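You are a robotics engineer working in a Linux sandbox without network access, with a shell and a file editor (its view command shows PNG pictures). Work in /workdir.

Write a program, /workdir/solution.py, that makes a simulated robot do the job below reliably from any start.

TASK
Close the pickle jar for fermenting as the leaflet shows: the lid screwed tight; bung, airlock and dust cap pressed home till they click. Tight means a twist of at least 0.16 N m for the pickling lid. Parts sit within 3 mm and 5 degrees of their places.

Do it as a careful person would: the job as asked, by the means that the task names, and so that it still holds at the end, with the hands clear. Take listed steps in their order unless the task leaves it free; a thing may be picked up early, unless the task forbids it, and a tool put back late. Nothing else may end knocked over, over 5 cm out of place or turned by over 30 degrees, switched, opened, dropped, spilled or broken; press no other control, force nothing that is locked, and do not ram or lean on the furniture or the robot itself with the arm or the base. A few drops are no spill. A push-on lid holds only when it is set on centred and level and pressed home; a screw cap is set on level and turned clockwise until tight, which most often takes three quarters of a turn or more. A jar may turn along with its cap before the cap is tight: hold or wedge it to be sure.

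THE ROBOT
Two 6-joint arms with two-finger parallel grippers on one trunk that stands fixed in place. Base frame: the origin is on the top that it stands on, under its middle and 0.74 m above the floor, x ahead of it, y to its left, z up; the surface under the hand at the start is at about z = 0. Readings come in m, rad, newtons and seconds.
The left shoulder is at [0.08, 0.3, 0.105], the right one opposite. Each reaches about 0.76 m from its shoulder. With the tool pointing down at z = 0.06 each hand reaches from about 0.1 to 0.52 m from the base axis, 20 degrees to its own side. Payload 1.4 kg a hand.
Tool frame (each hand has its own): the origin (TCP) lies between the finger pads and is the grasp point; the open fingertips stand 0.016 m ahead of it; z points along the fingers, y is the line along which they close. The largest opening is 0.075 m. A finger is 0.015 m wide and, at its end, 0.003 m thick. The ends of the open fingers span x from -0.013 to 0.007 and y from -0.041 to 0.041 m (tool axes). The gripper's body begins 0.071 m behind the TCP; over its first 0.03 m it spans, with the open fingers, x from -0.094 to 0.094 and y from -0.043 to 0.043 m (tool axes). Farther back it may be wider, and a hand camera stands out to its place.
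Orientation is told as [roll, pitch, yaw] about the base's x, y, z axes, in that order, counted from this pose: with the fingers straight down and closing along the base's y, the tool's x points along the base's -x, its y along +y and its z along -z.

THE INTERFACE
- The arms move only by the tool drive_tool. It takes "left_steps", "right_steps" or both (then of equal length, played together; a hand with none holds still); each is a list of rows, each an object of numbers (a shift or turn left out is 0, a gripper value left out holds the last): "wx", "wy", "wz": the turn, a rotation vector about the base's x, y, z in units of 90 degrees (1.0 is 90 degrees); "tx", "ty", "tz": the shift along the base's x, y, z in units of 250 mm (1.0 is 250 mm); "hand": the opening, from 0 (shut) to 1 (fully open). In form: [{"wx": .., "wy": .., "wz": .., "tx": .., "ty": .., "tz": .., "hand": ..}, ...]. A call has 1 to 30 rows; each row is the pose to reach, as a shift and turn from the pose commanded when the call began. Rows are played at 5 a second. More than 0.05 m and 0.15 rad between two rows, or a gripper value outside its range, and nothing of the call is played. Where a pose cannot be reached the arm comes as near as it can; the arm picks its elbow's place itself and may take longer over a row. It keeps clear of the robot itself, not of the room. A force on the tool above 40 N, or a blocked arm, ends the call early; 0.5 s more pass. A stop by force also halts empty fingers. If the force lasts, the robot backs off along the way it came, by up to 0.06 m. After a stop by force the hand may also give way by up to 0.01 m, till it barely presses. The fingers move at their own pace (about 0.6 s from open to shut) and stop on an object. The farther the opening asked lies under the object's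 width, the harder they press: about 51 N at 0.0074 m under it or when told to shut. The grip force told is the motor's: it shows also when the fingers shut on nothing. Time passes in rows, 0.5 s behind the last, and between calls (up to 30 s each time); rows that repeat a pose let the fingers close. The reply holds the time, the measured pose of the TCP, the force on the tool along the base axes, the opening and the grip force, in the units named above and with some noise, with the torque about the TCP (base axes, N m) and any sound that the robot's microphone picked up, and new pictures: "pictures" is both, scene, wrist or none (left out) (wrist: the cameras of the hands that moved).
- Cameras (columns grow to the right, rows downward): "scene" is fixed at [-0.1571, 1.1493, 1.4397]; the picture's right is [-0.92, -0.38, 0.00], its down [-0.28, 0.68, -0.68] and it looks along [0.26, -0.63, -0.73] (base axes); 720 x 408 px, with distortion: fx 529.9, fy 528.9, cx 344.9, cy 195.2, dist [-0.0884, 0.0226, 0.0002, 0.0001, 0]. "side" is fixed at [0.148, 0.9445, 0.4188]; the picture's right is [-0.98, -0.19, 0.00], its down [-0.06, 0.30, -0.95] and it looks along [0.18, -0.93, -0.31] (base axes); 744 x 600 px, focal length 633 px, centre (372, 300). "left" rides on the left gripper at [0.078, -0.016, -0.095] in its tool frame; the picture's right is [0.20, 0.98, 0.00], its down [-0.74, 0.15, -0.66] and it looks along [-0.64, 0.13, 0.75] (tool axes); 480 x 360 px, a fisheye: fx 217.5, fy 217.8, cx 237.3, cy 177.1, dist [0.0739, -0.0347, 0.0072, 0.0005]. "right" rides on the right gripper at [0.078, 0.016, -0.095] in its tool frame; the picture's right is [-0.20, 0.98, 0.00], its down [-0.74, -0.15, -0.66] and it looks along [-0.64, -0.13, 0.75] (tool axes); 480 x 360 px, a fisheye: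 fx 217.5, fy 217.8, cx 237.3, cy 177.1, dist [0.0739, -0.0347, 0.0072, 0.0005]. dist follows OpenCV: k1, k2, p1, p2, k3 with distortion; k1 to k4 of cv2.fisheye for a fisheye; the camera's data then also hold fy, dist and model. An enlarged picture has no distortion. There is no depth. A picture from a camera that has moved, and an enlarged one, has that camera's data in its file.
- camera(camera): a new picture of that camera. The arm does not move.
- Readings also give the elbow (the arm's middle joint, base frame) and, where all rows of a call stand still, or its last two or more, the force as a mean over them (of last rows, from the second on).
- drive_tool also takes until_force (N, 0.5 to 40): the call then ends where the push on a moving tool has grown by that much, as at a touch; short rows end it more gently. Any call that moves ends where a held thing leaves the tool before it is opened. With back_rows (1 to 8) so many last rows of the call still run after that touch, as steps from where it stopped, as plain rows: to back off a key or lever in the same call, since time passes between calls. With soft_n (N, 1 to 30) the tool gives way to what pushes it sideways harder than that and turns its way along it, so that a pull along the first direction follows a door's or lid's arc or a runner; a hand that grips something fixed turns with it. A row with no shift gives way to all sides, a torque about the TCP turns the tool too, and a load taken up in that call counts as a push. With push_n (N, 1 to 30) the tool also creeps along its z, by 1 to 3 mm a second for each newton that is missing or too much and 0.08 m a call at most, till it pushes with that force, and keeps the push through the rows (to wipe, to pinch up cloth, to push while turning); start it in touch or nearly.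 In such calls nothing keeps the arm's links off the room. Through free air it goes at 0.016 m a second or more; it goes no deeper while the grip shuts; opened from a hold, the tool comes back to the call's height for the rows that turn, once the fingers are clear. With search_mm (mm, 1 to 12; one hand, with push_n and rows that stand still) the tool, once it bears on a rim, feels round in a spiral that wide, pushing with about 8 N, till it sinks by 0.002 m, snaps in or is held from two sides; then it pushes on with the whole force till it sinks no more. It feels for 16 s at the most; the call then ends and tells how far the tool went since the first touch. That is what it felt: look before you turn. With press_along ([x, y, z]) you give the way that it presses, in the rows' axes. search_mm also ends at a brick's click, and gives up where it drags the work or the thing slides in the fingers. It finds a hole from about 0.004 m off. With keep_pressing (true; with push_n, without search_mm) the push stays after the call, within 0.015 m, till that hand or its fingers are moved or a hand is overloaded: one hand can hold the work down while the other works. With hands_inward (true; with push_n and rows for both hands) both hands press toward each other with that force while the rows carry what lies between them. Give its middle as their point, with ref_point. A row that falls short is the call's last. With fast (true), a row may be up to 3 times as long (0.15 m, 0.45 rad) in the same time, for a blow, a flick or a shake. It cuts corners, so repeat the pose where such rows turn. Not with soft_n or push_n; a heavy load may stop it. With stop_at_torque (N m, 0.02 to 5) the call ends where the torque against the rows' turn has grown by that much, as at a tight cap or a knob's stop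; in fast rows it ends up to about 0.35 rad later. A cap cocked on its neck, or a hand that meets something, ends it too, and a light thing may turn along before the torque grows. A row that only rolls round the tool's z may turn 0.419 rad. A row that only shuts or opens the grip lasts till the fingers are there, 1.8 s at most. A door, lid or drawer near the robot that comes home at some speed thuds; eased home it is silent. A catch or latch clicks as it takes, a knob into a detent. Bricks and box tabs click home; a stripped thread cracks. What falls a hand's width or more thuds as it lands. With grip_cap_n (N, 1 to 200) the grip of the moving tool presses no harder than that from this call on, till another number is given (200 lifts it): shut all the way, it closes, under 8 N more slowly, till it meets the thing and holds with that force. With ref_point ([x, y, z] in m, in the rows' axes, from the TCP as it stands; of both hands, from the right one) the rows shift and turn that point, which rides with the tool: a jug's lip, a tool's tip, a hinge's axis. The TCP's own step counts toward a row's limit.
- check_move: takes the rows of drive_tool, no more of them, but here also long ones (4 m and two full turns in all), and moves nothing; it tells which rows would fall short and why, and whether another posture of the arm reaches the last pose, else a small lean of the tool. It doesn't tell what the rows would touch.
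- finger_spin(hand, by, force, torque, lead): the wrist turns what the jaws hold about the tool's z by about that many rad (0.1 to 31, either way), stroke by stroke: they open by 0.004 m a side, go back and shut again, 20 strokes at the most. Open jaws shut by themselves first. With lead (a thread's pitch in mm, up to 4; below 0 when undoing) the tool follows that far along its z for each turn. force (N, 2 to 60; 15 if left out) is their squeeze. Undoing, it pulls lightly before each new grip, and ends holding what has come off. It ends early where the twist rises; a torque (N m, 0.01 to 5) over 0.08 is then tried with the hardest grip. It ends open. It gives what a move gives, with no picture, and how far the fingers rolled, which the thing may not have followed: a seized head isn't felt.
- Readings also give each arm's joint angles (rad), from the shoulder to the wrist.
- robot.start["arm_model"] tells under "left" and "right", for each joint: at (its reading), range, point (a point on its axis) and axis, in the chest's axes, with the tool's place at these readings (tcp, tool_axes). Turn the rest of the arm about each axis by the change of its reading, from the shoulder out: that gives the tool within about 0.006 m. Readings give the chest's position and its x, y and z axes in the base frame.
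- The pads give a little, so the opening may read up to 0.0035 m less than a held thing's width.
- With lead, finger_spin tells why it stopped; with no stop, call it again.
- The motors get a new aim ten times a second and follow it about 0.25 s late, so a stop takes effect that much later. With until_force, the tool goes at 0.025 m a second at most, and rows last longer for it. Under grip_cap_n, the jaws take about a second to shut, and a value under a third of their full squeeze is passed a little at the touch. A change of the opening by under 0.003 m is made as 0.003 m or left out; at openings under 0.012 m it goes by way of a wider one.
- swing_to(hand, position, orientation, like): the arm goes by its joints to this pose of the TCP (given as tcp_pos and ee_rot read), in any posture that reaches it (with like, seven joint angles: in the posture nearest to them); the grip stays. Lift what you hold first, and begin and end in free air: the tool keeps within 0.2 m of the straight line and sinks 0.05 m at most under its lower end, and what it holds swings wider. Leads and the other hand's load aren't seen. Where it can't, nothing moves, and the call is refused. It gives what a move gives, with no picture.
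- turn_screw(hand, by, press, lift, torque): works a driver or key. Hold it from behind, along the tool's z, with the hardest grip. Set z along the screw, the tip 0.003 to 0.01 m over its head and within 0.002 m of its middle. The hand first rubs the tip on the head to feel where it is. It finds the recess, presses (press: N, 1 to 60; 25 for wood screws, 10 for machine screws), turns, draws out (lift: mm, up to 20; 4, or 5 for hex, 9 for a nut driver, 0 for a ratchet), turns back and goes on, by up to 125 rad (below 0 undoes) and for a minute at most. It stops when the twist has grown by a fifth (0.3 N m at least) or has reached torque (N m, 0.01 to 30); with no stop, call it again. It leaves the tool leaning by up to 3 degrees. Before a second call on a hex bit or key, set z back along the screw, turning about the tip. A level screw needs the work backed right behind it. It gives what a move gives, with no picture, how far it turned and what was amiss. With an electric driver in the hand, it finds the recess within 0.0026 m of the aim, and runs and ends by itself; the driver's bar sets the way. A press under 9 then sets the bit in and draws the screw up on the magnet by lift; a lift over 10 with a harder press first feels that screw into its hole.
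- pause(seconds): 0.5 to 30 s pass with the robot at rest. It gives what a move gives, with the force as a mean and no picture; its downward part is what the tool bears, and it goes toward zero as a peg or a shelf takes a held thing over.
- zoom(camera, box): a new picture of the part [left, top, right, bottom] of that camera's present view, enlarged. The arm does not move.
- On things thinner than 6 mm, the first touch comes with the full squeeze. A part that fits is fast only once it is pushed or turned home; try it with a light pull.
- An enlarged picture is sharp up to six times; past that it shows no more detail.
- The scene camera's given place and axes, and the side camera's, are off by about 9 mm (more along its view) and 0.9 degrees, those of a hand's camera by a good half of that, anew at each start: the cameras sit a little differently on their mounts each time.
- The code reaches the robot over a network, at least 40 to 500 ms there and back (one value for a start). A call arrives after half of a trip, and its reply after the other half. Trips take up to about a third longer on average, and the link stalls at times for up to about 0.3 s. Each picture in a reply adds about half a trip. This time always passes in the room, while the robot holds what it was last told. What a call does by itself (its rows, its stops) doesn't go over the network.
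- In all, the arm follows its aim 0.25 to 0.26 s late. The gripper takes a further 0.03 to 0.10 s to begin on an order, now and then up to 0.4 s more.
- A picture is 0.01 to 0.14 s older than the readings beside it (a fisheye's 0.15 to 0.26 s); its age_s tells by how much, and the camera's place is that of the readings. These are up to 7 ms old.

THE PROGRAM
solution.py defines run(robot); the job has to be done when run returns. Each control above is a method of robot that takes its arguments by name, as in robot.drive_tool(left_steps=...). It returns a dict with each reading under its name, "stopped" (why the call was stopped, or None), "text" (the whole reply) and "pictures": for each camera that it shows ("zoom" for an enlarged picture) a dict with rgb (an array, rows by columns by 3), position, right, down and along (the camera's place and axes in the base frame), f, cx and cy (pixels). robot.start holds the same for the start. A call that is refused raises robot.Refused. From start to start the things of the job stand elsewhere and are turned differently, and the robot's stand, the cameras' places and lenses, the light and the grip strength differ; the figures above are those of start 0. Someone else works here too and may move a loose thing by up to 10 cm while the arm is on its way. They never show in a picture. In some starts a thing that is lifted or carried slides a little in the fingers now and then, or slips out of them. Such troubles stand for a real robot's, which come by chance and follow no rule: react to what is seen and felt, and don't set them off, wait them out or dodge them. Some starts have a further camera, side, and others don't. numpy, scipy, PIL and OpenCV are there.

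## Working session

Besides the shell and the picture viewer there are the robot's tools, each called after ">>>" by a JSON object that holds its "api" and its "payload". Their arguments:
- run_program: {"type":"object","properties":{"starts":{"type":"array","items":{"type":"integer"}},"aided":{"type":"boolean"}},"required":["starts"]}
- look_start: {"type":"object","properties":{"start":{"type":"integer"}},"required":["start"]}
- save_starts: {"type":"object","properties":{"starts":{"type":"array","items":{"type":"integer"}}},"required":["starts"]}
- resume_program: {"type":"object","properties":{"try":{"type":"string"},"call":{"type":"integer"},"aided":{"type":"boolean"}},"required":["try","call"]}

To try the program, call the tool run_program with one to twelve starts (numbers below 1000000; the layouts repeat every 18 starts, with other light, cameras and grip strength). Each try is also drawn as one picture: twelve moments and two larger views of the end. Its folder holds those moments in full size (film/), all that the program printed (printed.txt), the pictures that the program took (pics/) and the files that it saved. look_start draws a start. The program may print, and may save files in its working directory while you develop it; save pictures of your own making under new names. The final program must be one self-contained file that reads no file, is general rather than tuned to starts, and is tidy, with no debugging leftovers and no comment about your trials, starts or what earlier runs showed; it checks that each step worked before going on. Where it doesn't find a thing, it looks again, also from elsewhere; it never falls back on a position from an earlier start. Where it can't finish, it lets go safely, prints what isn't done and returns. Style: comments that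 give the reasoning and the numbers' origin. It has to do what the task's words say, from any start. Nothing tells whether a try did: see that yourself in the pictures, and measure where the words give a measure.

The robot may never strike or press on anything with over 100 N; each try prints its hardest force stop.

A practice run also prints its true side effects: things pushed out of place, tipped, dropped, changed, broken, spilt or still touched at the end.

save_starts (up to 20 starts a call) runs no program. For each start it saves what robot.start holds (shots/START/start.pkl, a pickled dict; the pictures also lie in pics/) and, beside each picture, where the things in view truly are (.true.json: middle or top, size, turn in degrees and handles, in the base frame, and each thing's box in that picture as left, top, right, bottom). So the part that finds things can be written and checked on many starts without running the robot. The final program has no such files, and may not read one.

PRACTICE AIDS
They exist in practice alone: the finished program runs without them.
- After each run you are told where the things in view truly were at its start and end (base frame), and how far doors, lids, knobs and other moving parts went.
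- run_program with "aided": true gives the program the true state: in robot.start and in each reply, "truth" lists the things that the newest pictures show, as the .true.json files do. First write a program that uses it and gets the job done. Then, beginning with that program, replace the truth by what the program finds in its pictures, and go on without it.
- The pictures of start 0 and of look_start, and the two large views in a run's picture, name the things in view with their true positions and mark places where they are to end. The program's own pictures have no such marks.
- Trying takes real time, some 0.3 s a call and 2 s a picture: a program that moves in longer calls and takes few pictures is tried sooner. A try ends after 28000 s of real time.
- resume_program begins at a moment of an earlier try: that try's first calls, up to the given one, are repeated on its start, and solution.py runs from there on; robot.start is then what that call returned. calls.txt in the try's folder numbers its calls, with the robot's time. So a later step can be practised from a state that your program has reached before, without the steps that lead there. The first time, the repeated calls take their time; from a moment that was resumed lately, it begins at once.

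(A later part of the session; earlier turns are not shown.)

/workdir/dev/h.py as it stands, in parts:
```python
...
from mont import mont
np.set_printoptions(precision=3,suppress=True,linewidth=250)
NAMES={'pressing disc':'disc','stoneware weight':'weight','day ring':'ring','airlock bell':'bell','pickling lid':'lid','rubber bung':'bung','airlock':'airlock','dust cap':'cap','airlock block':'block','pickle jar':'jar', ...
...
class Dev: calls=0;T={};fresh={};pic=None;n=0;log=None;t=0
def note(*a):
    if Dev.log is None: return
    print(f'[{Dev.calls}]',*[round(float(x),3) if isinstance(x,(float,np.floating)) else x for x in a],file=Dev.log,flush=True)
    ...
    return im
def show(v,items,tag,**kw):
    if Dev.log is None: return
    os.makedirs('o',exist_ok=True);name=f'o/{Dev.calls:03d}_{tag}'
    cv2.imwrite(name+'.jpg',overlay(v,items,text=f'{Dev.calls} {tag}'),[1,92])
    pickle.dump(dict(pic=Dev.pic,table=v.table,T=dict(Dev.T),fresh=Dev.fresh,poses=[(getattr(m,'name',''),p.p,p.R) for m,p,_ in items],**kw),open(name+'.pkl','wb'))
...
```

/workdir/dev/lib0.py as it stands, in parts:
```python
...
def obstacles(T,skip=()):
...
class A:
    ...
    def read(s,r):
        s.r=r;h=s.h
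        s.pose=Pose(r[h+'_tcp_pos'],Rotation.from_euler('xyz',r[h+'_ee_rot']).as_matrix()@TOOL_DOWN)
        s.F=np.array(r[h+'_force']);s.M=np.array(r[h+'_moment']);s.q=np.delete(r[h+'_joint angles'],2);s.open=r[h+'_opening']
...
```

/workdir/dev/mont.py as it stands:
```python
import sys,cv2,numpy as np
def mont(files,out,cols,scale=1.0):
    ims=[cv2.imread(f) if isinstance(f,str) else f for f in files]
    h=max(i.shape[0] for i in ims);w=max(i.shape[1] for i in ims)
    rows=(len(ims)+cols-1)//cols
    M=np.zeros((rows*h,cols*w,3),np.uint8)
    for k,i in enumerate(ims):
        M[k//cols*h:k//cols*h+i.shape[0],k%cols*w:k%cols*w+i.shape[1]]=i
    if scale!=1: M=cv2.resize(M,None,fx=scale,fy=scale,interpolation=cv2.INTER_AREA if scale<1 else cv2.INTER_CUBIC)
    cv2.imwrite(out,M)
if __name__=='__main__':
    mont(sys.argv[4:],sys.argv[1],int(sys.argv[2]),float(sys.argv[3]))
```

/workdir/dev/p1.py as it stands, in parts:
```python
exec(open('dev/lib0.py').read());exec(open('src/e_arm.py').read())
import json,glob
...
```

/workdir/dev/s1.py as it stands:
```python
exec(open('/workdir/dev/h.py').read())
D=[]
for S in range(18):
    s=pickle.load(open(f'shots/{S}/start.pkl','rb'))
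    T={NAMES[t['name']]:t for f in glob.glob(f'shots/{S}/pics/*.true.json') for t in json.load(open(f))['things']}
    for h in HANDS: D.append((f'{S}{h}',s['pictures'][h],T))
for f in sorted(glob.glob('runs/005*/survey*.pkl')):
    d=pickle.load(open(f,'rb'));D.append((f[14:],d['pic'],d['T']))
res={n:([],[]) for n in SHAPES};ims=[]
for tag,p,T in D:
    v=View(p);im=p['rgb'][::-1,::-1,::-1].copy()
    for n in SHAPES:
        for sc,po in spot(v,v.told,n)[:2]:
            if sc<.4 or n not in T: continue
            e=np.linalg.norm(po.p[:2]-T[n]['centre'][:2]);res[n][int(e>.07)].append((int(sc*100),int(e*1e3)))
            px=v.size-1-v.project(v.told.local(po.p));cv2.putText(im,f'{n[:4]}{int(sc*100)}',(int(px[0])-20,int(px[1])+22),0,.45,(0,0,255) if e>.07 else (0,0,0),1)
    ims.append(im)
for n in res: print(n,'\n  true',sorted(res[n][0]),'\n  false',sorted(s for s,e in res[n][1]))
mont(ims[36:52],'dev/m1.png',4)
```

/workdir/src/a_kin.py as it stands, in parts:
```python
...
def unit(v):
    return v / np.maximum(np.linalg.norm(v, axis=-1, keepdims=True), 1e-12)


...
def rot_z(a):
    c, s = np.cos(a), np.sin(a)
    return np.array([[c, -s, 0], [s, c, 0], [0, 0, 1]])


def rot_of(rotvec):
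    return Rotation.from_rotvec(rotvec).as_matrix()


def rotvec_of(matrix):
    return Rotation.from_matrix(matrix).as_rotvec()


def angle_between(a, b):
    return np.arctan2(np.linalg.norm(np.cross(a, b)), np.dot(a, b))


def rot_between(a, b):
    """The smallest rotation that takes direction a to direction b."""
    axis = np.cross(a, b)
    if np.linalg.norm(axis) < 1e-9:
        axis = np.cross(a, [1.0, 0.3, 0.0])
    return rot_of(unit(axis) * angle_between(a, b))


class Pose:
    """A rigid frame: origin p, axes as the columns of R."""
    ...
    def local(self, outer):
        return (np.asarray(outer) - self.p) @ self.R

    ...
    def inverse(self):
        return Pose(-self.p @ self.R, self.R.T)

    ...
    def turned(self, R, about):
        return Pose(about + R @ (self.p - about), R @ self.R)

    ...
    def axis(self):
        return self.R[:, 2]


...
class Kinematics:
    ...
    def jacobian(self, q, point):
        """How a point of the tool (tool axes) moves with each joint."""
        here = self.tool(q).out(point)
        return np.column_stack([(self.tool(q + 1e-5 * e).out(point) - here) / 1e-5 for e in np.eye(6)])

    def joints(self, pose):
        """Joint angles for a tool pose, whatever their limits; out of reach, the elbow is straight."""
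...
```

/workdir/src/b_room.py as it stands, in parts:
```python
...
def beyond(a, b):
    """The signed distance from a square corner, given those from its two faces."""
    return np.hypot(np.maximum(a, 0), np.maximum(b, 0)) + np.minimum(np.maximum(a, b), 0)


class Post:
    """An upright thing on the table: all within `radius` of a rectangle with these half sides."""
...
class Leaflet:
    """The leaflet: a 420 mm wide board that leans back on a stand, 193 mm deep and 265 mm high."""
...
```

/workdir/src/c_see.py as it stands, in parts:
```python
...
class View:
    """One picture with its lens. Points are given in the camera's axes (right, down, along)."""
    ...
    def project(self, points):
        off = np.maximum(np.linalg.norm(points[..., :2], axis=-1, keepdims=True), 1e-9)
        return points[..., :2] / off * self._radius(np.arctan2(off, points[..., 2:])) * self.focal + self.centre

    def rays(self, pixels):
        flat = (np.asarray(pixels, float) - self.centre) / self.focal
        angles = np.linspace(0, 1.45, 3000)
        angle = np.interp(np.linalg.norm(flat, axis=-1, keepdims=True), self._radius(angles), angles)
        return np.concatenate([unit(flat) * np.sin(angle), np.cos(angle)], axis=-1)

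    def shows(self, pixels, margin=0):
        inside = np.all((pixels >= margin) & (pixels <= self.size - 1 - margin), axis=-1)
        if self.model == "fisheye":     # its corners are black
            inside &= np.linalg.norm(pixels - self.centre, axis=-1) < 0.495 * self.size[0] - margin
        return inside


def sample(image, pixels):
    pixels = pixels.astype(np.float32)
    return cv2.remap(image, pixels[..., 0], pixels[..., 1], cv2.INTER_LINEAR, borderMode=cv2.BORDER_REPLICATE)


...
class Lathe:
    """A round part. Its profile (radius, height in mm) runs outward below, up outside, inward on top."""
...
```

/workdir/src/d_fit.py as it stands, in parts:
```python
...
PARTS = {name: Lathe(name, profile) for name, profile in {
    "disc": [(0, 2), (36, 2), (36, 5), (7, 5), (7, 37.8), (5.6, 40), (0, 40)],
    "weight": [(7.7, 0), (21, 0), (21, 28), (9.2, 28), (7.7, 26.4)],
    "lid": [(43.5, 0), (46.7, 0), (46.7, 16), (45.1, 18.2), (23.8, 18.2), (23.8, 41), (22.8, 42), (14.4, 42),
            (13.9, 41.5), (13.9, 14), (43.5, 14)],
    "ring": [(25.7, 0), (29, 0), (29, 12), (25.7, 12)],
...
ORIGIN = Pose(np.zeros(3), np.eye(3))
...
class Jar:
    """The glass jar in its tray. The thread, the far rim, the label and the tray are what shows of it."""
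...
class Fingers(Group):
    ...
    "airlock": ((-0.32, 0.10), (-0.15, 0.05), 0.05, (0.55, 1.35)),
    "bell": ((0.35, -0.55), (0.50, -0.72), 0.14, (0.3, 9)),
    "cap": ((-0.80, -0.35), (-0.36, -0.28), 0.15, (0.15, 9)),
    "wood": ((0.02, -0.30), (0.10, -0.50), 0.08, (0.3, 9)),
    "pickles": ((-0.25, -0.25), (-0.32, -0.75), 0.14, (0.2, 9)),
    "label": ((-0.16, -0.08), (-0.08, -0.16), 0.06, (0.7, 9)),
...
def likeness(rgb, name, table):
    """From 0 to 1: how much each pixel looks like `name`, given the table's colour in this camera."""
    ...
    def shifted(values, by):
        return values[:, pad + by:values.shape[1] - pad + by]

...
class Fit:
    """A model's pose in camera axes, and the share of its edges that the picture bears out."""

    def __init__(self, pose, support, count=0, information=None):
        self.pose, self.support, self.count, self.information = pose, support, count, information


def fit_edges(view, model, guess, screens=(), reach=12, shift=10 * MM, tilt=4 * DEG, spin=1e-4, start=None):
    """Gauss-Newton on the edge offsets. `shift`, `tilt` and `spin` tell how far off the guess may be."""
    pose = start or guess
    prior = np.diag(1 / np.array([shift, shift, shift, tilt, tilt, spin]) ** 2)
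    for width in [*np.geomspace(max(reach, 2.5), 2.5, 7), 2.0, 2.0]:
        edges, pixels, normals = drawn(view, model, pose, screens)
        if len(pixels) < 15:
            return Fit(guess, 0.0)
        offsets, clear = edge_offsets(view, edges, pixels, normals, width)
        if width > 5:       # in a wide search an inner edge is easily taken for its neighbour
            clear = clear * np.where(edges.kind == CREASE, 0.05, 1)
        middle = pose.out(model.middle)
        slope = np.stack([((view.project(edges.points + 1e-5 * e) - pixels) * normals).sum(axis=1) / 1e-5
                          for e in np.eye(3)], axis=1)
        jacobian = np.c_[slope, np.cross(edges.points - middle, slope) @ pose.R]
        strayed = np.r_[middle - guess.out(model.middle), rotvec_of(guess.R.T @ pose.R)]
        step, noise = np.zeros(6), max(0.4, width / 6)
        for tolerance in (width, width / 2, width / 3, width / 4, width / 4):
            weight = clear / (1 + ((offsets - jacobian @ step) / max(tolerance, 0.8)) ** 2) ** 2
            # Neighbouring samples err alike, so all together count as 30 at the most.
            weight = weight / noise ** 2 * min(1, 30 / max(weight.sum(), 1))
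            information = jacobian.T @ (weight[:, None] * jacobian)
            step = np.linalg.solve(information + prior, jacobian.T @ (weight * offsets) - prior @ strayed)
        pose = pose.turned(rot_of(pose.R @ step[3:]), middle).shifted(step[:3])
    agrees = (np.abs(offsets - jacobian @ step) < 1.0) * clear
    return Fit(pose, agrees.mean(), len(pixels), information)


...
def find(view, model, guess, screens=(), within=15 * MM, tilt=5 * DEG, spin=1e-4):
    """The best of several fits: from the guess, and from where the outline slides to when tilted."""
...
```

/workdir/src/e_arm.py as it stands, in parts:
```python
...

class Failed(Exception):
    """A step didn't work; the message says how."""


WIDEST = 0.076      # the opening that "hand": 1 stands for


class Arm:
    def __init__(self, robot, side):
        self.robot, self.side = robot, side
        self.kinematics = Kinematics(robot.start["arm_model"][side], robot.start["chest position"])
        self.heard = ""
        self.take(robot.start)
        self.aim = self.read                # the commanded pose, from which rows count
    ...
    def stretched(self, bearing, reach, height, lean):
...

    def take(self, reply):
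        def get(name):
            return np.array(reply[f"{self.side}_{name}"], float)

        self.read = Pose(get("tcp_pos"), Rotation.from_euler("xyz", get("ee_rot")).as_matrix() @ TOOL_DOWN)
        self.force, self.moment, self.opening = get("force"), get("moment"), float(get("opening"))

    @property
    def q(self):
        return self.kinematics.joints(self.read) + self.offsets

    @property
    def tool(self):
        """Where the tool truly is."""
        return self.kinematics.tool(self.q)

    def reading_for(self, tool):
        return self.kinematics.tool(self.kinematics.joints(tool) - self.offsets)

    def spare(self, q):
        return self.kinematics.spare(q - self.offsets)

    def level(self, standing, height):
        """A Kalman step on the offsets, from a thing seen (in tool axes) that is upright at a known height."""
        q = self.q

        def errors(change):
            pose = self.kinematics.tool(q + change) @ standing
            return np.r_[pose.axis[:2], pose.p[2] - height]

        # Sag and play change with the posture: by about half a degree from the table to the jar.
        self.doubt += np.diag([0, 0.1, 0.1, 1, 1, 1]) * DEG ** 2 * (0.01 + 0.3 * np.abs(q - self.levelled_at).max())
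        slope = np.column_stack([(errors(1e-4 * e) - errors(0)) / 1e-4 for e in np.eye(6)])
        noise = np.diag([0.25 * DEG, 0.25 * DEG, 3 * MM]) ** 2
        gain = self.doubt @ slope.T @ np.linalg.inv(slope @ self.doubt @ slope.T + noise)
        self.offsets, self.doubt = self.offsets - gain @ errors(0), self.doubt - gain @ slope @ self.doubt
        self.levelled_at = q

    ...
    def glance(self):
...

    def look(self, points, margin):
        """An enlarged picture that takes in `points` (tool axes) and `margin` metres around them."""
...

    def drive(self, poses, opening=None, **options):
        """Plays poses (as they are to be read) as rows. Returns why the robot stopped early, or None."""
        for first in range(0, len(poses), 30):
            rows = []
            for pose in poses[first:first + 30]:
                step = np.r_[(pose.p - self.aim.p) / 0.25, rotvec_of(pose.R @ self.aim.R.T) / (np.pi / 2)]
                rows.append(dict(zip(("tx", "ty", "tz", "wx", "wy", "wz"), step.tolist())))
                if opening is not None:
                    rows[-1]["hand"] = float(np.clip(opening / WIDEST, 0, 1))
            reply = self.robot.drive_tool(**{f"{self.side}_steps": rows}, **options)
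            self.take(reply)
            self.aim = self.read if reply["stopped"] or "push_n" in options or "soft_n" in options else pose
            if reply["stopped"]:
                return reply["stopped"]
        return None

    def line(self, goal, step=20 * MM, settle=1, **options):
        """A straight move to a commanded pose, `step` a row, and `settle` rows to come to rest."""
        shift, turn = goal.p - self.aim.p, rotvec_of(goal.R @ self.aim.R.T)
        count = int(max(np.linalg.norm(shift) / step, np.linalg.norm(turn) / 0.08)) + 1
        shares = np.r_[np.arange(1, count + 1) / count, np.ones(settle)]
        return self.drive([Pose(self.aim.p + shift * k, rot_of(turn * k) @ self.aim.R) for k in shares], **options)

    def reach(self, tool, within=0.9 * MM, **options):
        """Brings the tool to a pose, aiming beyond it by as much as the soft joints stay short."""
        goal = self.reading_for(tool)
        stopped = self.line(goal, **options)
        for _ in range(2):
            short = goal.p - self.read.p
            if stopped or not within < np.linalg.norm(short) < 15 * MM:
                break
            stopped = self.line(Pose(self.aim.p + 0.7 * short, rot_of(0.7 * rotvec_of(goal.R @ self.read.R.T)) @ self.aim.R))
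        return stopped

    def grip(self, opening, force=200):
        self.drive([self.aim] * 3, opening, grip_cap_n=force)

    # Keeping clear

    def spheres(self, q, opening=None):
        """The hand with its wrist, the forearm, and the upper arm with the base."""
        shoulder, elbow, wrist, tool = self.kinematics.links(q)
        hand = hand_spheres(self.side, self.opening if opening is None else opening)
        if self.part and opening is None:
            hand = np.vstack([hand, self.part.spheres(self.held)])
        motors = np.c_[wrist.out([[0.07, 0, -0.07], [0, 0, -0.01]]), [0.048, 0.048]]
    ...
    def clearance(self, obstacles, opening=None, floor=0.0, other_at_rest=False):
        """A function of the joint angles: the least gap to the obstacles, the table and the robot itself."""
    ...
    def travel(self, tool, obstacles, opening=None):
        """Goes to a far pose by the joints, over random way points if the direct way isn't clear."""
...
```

View /workdir/dev/m1.png

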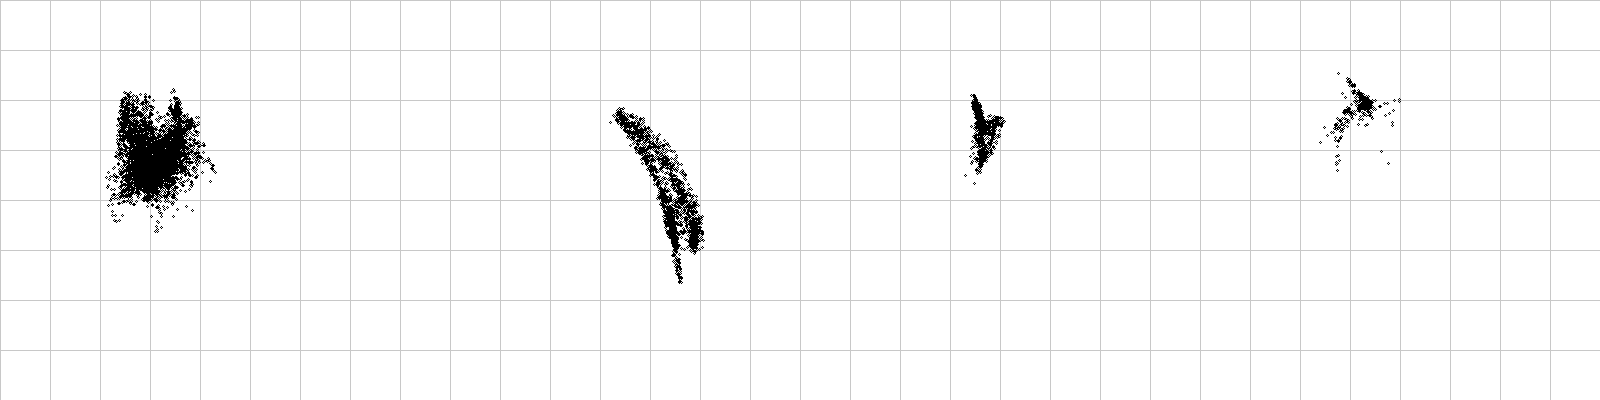

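```bash
cd /workdir && python - <<'E'
import re
s=open('src/d_fit.py').read()
s=s.replace('"bell": ((0.35, -0.55), (0.50, -0.72), 0.14, (0.3, 9)),','"bell": ((0.33, -0.42), (0.46, -0.80), 0.14, (0.3, 9)),')
s=s.replace('"pickles": ((-0.25, -0.25), (-0.32, -0.75), 0.14, (0.2, 9)),','"pickles": ((-0.19, -0.24), (-0.30, -0.45), 0.13, (0.15, 0.75)),\n    "paper": ((-0.18, -0.01), (-0.15, -0.03), 0.06, (0.6, 9)),')
open('src/d_fit.py','w').write(s)
E
cat > src/f_spot.py <<'E'
# --------------------------------------------------------------------------------------
# Spotting things in a wide picture
# --------------------------------------------------------------------------------------

# Round stand-ins for the other things on the table, good enough to tell their blobs by.
SHAPES = {**PARTS,
          "jar": Lathe("pickles", [(0, 40), (50, 40), (50, 125), (0, 125)]),
          "block": Lathe("wood", [(0, 0), (47, 0), (47, 28), (0, 28)]),
          "relish": Lathe("pickles", [(0, 0), (36, 0), (36, 92), (0, 92)])}


def hull_of(pixels):
    hull = cv2.convexHull(pixels.reshape(-1, 2).astype(np.float32))
    moments = cv2.moments(hull)
    return hull, moments["m00"], np.array([moments["m10"], moments["m01"]]) / max(moments["m00"], 1e-9)


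def blobs(view, colour):
    """The patches of a colour, each as its hull, that hull's area and its centre."""
    mask = (likeness(view.smooth, colour, view.table) > 0.5).astype(np.uint8)
    mask = cv2.morphologyEx(mask, cv2.MORPH_CLOSE, np.ones((3, 3)))
    if colour != "ring":        # the blurred edges of other things make thin lines of almost any colour
        mask = cv2.morphologyEx(mask, cv2.MORPH_OPEN, np.ones((3, 3)))
    contours = cv2.findContours(mask, cv2.RETR_EXTERNAL, cv2.CHAIN_APPROX_NONE)[0]
    hulls = [hull_of(contour + 0.5 * np.array([[1, 0], [-1, 0], [0, 1], [0, -1]])) for contour in contours]
    return [hull for hull in hulls if hull[1] > 40]


def spot(view, camera, name):
    """Blobs that have a thing's colour, and its outline if it stood on the table: (score, pose), best first."""
    shape, found = SHAPES[name], []

    def looks_like(colour, pixels):
        return likeness(sample(view.smooth, pixels.reshape(-1, 1, 2)), colour, view.table).mean()

    for blob, area, centre in blobs(view, shape.name):
        pixel = centre
        for _ in range(2):
            ray = camera.R @ view.rays(pixel)
            foot = camera.p + ray * (camera.p[2] - shape.middle[2]) / max(-ray[2], 0.05) - shape.middle
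            outline, expected, middle = hull_of(view.project(camera.local(shape.outline(ORIGIN.shifted(foot), 16))))
            pixel = pixel + centre - middle
        if np.linalg.norm(foot - camera.p) > 0.75:
            continue
        common = cv2.intersectConvexConvex(blob, outline + np.float32(centre - middle))[0]
        if name == "jar":       # only the pickle jar has a tray's wall in front of it
            wall = [foot + 0.06 * rot_z(turn) @ unit(-ray * [1, 1, 0]) + 0.025 * UP for turn in np.linspace(-1, 1, 9)]
            setting = looks_like("wood", view.project(camera.local(wall)))
        else:                   # the leaflet's drawings have the right colours too, but paper around them
            setting = looks_like("table", blob + 5 * unit(blob - centre))
        score = common / (area + expected - common) * min(1, 0.3 + 1.4 * setting)
        found.append((score * (1 if view.shows(blob, 1).all() else 0.75), ORIGIN.shifted(foot)))
    return sorted(found, key=lambda blob: -blob[0])


def spot_leaflet(looks):
    """Lays pictures, each with its camera's pose, flat on the table, and finds where the paper begins."""
    x, y = np.meshgrid(np.arange(0.2, 0.95, 0.005), np.arange(-1, 1, 0.005), indexing="ij")
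    cells, total, weights = np.dstack([x, y, 0 * x]), 0, 1.0
    for view, camera in looks:
        points = camera.local(cells)
        pixels = view.project(points)
        paper, table, finger = (likeness(sample(view.smooth, pixels), name, view.table)
                                for name in ("paper", "table", "finger"))
        weight = view.shows(pixels) * (finger < 0.3) / (points ** 2).sum(axis=2) ** 2       # near views count most
        total, weights = total + weight * (paper - table), weights + weight
    patch = 0.005 * np.dstack([*np.mgrid[-55:56, -55:56], np.zeros((111, 111))])
    best = (0.3, None)
    for heading in np.arange(-40, 41, 2) * DEG:
        back, along, _ = np.moveaxis(patch @ rot_z(heading), 2, 0)
        strip = (np.abs(back) < 0.025) & (np.abs(along) < Leaflet.HALF_WIDTH + 0.05)
        template = strip * np.where((back > 0) & (np.abs(along) < Leaflet.HALF_WIDTH), 1.5, -1.0)
        match = cv2.filter2D(total / weights, -1, template / np.abs(template).sum())
        if match.max() > best[0]:
            best = (match.max(), Leaflet(cells.reshape(-1, 3)[match.argmax(), :2], heading))
    note('leaflet', best[0], best[1] and best[1].frame.p)  #D
    return best[1]
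E
cat >> dev/s1.py <<'E'
Dev.log=sys.stdout if 0 else None
for i in list(range(0,36,2))+list(range(36,60,8)):
    L=spot_leaflet([(v,v.told) for v in [View(d[1]) for d in D[i:i+(2 if i<36 else 8)]]]);t=D[i][2]['leaflet']
    h=np.radians(t['yaw']+90);c=np.array(t['centre'][:2])-.0965*np.array([np.cos(h),np.sin(h)])
    print(D[i][0][:3],L and (np.round((L.frame.p[:2]-c)*1e3).tolist(),round((rotvec_of(L.frame.R)[2]-h)/DEG)),end=';')
E
sed -i 's/if sc<.4 or n not in T: continue/if n=="relish" and "can" in T: T[n]=T["can"]\n            if sc<.35 or n not in T or n in("block","relish") and np.linalg.norm(po.p[:2]-T["jar"]["centre"][:2])<.13: continue/; s/res\[n\]\[int(e>.07)\]/res[n][int(e>(.2 if n=="relish" else .09))]/' dev/s1.py; python dev/s1.py | tr -d ' ' | tail -16
```

```text
bell
true[(45,11),(68,23),(75,13),(75,14),(79,9),(80,11),(83,13),(86,5),(86,12),(87,4),(87,4),(87,9),(88,12),(93,43)]
false[]
cap
true[(44,6),(50,3),(67,26),(71,5),(83,14),(84,6),(94,2),(94,6),(94,11),(94,20),(95,10),(95,16),(95,16),(96,7),(96,8),(96,9),(96,15),(96,19),(96,21),(97,3)]
false[]
jar
true[(41,21),(43,14),(48,22),(49,34),(50,14),(52,25),(53,14),(57,15),(58,22),(59,13),(59,28),(60,21),(61,9),(72,73),(74,29),(78,21),(79,5),(79,74),(81,9)]
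false[]
block
true[(45,36),(52,20),(57,15),(60,4),(74,11),(74,13),(78,2),(78,17),(79,2),(80,15),(80,22),(81,4),(81,4),(81,8),(81,9),(81,16),(82,3),(82,4),(82,4),(82,5),(82,9),(82,14),(82,17),(84,6),(84,44),(85,22)]
false[35,36,36,38,43,46,47,66,70]
relish
true[(47,98),(65,96)]
false[40]
0le([-4.0,-43.0],0);1le([21.0,14.0],-4);2le([21.0,4.0],4);3le([3.0,8.0],0);4le([27.0,-28.0],-3);5le([-2.0,-5.0],-3);6le([-1.0,-15.0],1);7le([17.0,-1.0],-2);8le([3.0,-4.0],5);9le([7.0,18.0],-6);10l([6.0,7.0],1);11l([22.0,5.0],0);12l([52.0,-52.0],8);13l([14.0,8.0],-1);14l([-6.0,2.0],1);15l([2.0,-17.0],-1);16l([22.0,10.0],2);17l([33.0,19.0],5);0/s([-4.0,-3.0],0);4/s([42.0,17.0],-5);9/s([7.0,13.0],-6);
```

```bash
cd /workdir && python - <<'E'
s=open('src/f_spot.py').read()
s=s.replace('''(47, 28), (0, 28)]),
          "relish": Lathe("pickles", [(0, 0), (36, 0), (36, 92), (0, 92)])}''','''(47, 28), (0, 28)])}''').replace("for the other things on the table","for the square things")
s=s.replace('''def spot_leaflet''','''def spot_relish(view, camera):
    """The jars of relish, as obstacles. Labels break up their green, but its lower edge meets the table."""
    for blob, _, centre in blobs(view, "pickles"):
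        rays = view.rays(blob[:, 0]) @ camera.R.T
        lowest = rays[:, 2].argmin()
        ray, below = rays[lowest], blob[lowest] + 6 * unit(blob[lowest] - centre)
        distance = camera.p[2] / max(-ray[2], 0.05)
        width = distance * np.ptp(rays @ unit(np.cross(ray, UP)))
        if distance < 0.7 and 0.05 < width < 0.2 and likeness(sample(view.smooth, below[None]), "table", view.table) > 0.5:
            yield Post(camera.p + ray * distance + 0.039 * unit(ray * [1, 1, 0]), 0.039, 0.118)


def spot_leaflet''')
open('src/f_spot.py','w').write(s)
E
cat > dev/s2.py <<'E'
exec(open('/workdir/dev/s1.py').read().split('res=')[0])
for tag,p,T in D:
    v=View(p);J=np.array(T['jar']['centre'][:2])
    r=[np.round(q.xy-J,2).tolist() for q in spot_relish(v,v.told)]
    if r: print(tag,r)
print([round(min(np.linalg.norm(np.array(T[n]['centre'][:2])-T['jar']['centre'][:2]-c) for n in PARTS if n in T for c in([.35,-.42],[.32,-.53])),2).item() for _,_,T in D[:36:2]])
E
python dev/s2.py
```

```text
4right [[0.43, -0.42]]
5right [[0.38, -0.41]]
11right [[0.35, -0.56]]
9/survey_right1.pkl [[0.39, -0.43]]
9/survey_right2.pkl [[0.39, -0.44]]
9/survey_right3.pkl [[0.42, -0.56], [0.36, -0.45]]
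[0.31, 0.42, 0.32, 0.36, 0.41, 0.22, 0.32, 0.42, 0.35, 0.24, 0.36, 0.4, 0.47, 0.3, 0.32, 0.26, 0.22, 0.52]
```

```bash
cd /workdir && python - <<'E'
import re
s=open('src/f_spot.py').read()
s=s[:s.index('def spot_relish')]+s[s.index('def spot_leaflet'):]
open('src/f_spot.py','w').write(s)

s=open('src/d_fit.py').read()
s=s.replace('''    """A model's pose in camera axes, and the share of its edges that the picture bears out."""

    def __init__(self, pose, support, count=0, information=None):
        self.pose, self.support, self.count, self.information = pose, support, count, information
''','''    """A model's pose in camera axes, the share of its edges that the picture bears out, and the doubt in its tilt."""

    def __init__(self, pose, support, count=0, wobble=1.0):
        self.pose, self.support, self.count, self.wobble = pose, support, count, wobble
''')
s=s.replace('''    return Fit(pose, agrees.mean(), len(pixels), information)''','''    return Fit(pose, agrees.mean(), len(pixels), np.sqrt(np.diag(np.linalg.inv(information + prior))[3:5].sum()))''')
open('src/d_fit.py','w').write(s)

s=open('src/e_arm.py').read()
s=s.replace('''class Failed(Exception):
    """A step didn't work; the message says how."""


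WIDEST = 0.076      # the opening that "hand": 1 stands for
''','''class Failed(Exception):
    """A step didn't work; the message says how."""


class Dropped(Failed):
    """The part has left the fingers."""


WIDEST = 0.076      # the opening that "hand": 1 stands for
PINCH = MM * np.array([1, 0, 11])       # the middle of the fingertips, in tool axes
# How far each joint's aim has to lie ahead for one N m (rad), measured by pressing on the closed jar.
GIVE = np.array([0.008, 0.0035, 0.006, 0.075, 0.075, 0.075])
''')
s=s.replace('''    def level(self, standing, height):
        """A Kalman step on the offsets, from a thing seen (in tool axes) that is upright at a known height."""
        q = self.q
''','''    def level(self, fit, height):
        """A Kalman step on the offsets, from the fit of a thing that is upright at a known height."""
        q, standing = self.q, self.mount @ fit.pose
''')
s=s.replace('''        noise = np.diag([0.25 * DEG, 0.25 * DEG, 3 * MM]) ** 2
''','''        tilt = np.hypot(0.25 * DEG, 1.5 * fit.wobble)
        noise = np.diag([tilt, tilt, 2 * MM + 0.007 * np.linalg.norm(fit.pose.p)]) ** 2
''')
s=s.replace('''    def reading_for(self''','''    @property
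    def camera(self):
        return self.tool @ self.mount

    def bearing(self, point):
        return np.arctan2(*(point - self.kinematics.base)[1::-1])

    def reading_for(self''')
a=s.index('    def drive(self');b=s.index('    # Keeping clear')
s=s[:a]+'''    def drive(self, poses, opening=None, **options):
        """Plays poses (as they are to be read) as rows. Returns why the robot stopped early, or None."""
        for first in range(0, len(poses), 30):
            rows = []
            for pose in poses[first:first + 30]:
                step = np.r_[(pose.p - self.aim.p) / 0.25, rotvec_of(pose.R @ self.aim.R.T) / (np.pi / 2)]
                rows.append(dict(zip(("tx", "ty", "tz", "wx", "wy", "wz"), step.tolist())))
                if opening is not None:
                    rows[-1]["hand"] = float(np.clip(opening / WIDEST, 0, 1))
            reply = self.robot.drive_tool(**{f"{self.side}_steps": rows}, **options)
            self.take(reply)
            self.heard += reply.get("heard") or ""
            stopped = reply["stopped"] or next((key for key in reply if "out of reach" in key), None)
            self.aim = self.read if stopped else pose
            note('      lag', (self.aim.p - self.read.p) @ rot_z(self.bearing(self.read.p)) / MM, rotvec_of(self.aim.R @ self.read.R.T) @ rot_z(self.bearing(self.read.p)) / DEG)  #D
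            if stopped:
                return stopped
        return None

    def line(self, goal, step=20 * MM, settle=1, **options):
        """A straight move to a commanded pose, `step` a row, and `settle` rows to come to rest."""
        shift, turn = goal.p - self.aim.p, rotvec_of(goal.R @ self.aim.R.T)
        count = int(max(np.linalg.norm(shift) / step, np.linalg.norm(turn) / 0.08)) + 1
        shares = np.r_[np.arange(1, count + 1) / count, np.ones(settle)]
        return self.drive([Pose(self.aim.p + shift * k, rot_of(turn * k) @ self.aim.R) for k in shares], **options)

    def reach(self, tool, within=np.inf, **options):
        """Brings the tool to a pose. If the soft joints leave it short by over `within`, it aims beyond."""
        goal = self.reading_for(tool)
        stopped = self.line(goal, **options)
        for _ in range(3):
            short = goal.p - self.read.p
            if stopped or not within < np.linalg.norm(short) < 15 * MM:
                break
            stopped = self.line(self.aim.shifted(0.7 * short))
        return stopped

    def rise(self, by):
        return self.reach(self.tool.shifted(by * UP), step=10 * MM)

    def grip(self, opening, force=200):
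        self.drive([self.aim] * 3, opening, grip_cap_n=force)

    def push(self, force, unloaded):
        """Moves the aim so that the fingertips come near to exerting `force`; `unloaded` is the reading in free air.

        The wrist is ten times softer than the arm, so an aim that only goes down pushes along the
        hand, sideways by half as much again. Hence each joint gets the lead that its own torque needs.
        """
        q = self.kinematics.joints(self.aim)
        torque = self.kinematics.jacobian(self.q, PINCH).T @ (force + self.force - unloaded)
        return self.line(self.kinematics.tool(q + 0.8 * GIVE * torque), step=4 * MM, settle=4)

'''+s[b:]
s=s.replace('''        self.force, self.moment, self.opening = get("force"), get("moment"), float(get("opening"))''','''        self.force = get("mean force" if f"{self.side}_mean force" in reply else "force")
        self.moment, self.opening = get("moment"), float(get("opening"))''')
open('src/e_arm.py','w').write(s)
E
cat > src/g_table.py <<'E'
# --------------------------------------------------------------------------------------
# What is known of the table, and looking for what isn't
# --------------------------------------------------------------------------------------

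JAR = Jar()
SEEN = 0.55     # least support of a fit that is taken as true: right ones have 0.65 to 0.95, wrong ones 0.4


def stood_up(pose, about):
    return pose.turned(rot_between(pose.axis, UP), pose.out(about))


def apart(a, b):
    return np.linalg.norm((a.p - b.p)[:2])


class Table:
    def __init__(self, arms):
        self.arms = arms
        self.places = {}        # the jar, the block and the loose parts: pose of the foot
        self.fitted = {}        # the parts that are in place: pose of the foot in the jar's axes
        self.leaflet = None
        self.looks = []         # the wide pictures so far, each with its arm and read joint angles

    def obstacles(self, but=()):
        posts = [Post(place.p, SHAPES[name].radius + 0.009 * (name == "block"), SHAPES[name].height)
                 for name, place in self.places.items() if name not in ("jar", *but)]
        if "jar" not in self.places:        # it may be anywhere in front of the robot
            posts.append(Post([0.55, 0], 0, Jar.RIM_HEIGHT, (0.3, 1.0)))
        elif "jar" not in but:              # neck, body, tray, the tray's tabs, and what is on the jar
            at = self.places["jar"].p
            posts += [Post(at, 0.042, Jar.RIM_HEIGHT), Post(at, 0.015, 0.135, (0.031, 0.031)),
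                      Post(at, 0, 0.04, (0.059, 0.059)), Post(at, 0, 0.012, (0.013, 0.082))]
            posts += [Post(at, PARTS[name].radius, pose.p[2] + PARTS[name].height) for name, pose in self.fitted.items()]
        return posts + [self.leaflet] * bool(self.leaflet)

    def measure(self, arm, name, guess, within, tilt):
        """A close look at a thing that stands on the table. Notes its place and tells whether it was there."""
        model, shape = PARTS.get(name, JAR), SHAPES[name]
        outline = shape.outline(arm.tool.inverse() @ guess).reshape(-1, 3)
        view = arm.look(outline, within + (0.02 if name == "jar" else 0.005))
        screens = arm.screens()
        fit = find(view, model, arm.camera.inverse() @ guess, screens, within, tilt, 5 * DEG if name == "jar" else 1e-4)
        seen = arm.camera @ fit.pose
        there = fit.support > SEEN and angle_between(seen.axis, UP) < 2 * tilt + 3 * DEG
        if there:
            arm.level(fit, 0.0)
            self.places[name] = stood_up(arm.camera @ fit.pose, model.middle)
        note('measure', name, 'sup', fit.support, fit.count, 'wob', fit.wobble / DEG, 'moved', (seen.p - guess.p) / MM, 'axis', seen.axis[:2] / DEG, 'err', err(name, arm.camera @ fit.pose), 'off', arm.offsets / DEG, '' if there else 'NOT THERE'); show(view, [(model, fit.pose, screens)], name, arm=arm)  #D
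        return there

    def take_in(self, arm, view, wanted=()):
        """Learns from a wide picture where the wanted things are, and whether others have been moved."""
        self.looks.append((view, arm, arm.q - arm.offsets))
        for name in ("jar", *PARTS, "block"):
            if name not in (*wanted, *self.places, "block"):
                continue
            for score, place in spot(view, arm.camera, name)[:2]:
                distance = np.linalg.norm(place.p - arm.camera.p)
                if name in wanted and name not in self.places:
                    if score > 0.45 and distance < 0.62 and self.measure(arm, name, place, 0.1 * distance, 5 * DEG):
                        break
                elif name != "jar" and score > (0.72 if name == "block" else 0.8) and distance < 0.42:
                    note('update', name, score, distance, 'was', name in self.places and err(name, self.places[name]), 'now', err(name, place))  #D
                    self.places[name] = place
                    break

    def find_leaflet(self):
        self.leaflet = spot_leaflet([(view, arm.kinematics.tool(q + arm.offsets) @ arm.mount)
                                     for view, arm, q in self.looks]) or self.leaflet

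    def lookouts(self):
        """Hand poses above the jar's height. With the wrist rolled, the camera sees the arm's own foot."""
        for arm, bearing, (reach, roll) in itertools.product(
                self.arms, np.arange(-90, 91, 15) * DEG, [(0.2, 0), (0.3, 0), (0.26, -50), (0.26, 50), (0.26, -100), (0.26, 100)]):
            q = arm.kinematics.joints(arm.stretched(bearing, reach, 0.225, 22 * DEG))
            yield arm, q + [0, 0, 0, 0, 0, roll * DEG]

    def in_sight(self, arm, q, cells):
        """How well the arm's camera would see each of these points of the table, from 0 to 1."""
        camera = arm.kinematics.tool(q) @ arm.mount
        distance = np.linalg.norm(cells - camera.p, axis=1)
        quality = arm.lens.shows(arm.lens.project(camera.local(cells)), 35) * np.clip((0.62 - distance) / 0.2, 0, 1)
        spheres = np.vstack([*arm.spheres(q), *arm.other.spheres(arm.other.q), MAST_SPHERES]) - [*camera.p, 0]
        away = np.linalg.norm(spheres[:, :3], axis=1)
        along = unit(cells - camera.p) @ spheres[:, :3].T
        behind = (along > 0.05) & (along < distance[:, None]) & (away ** 2 - along ** 2 < (spheres[:, 3] + 0.08 * away) ** 2)
        quality *= ~behind.any(axis=1)
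        if "jar" in self.places:
            jar = Post(self.places["jar"].p, 0.07, Jar.RIM_HEIGHT)
            for share in np.linspace(0, 0.6, 7):
                quality *= jar.distance(cells + share * (camera.p - cells)) > 0
        return quality

    def search(self, wanted, near=None):
        """Looks from one place after another, always at the most of what is unseen, till all are found."""
        x, y = np.mgrid[0:0.68:0.035, -0.75:0.75:0.035]
        cells = np.c_[x.ravel(), y.ravel(), 0 * x.ravel()]
        unseen = np.ones(len(cells)) if near is None else 0.02 + np.exp(-((cells - near) ** 2).sum(axis=1) / 0.15 ** 2)
        unseen *= np.exp(-((cells[:, 0] - 0.35) / 0.35) ** 2 - (cells[:, 1] / 0.55) ** 2)        # likelier in front
        if self.leaflet:
            unseen *= self.leaflet.distance(cells) > 0
        lookouts = list(self.lookouts())
        for _ in range(20):
            if all(name in self.places for name in wanted):
                return
            gaps = {arm: arm.clearance(self.obstacles()) for arm in self.arms}
            sights = [self.in_sight(arm, q, cells) * (gaps[arm](q) > 0.035) for arm, q in lookouts]
            best = np.argmax(sights @ unseen)
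            arm, q = lookouts.pop(best)
            unseen *= 1 - 0.85 * sights[best]
            arm.travel(arm.kinematics.tool(q), self.obstacles(), WIDEST)
            self.take_in(arm, arm.glance(), wanted)
        missing = [name for name in wanted if name not in self.places]
        if missing:
            raise Failed(f"the {' and the '.join(missing)} can't be found")
E
cat >> dev/h.py <<'E'
def err(n,pose):
    if n not in Dev.T: return np.round(pose.p*1e3,1)
    return np.round((pose.p-np.r_[Dev.T[n]['centre'][:2],0])*1e3,1)
E
sed -i 's/^def show(v,items,tag,\*\*kw):/def show(v,items,tag,arm=None,**kw):\n    if arm: kw.update(mount=(arm.mount.p,arm.mount.R),opening=arm.opening,side=arm.side,q=arm.q-arm.offsets,offsets=arm.offsets)/; s/precision=3,suppress/precision=1,suppress/' dev/h.py
```

```text
(no output)
```

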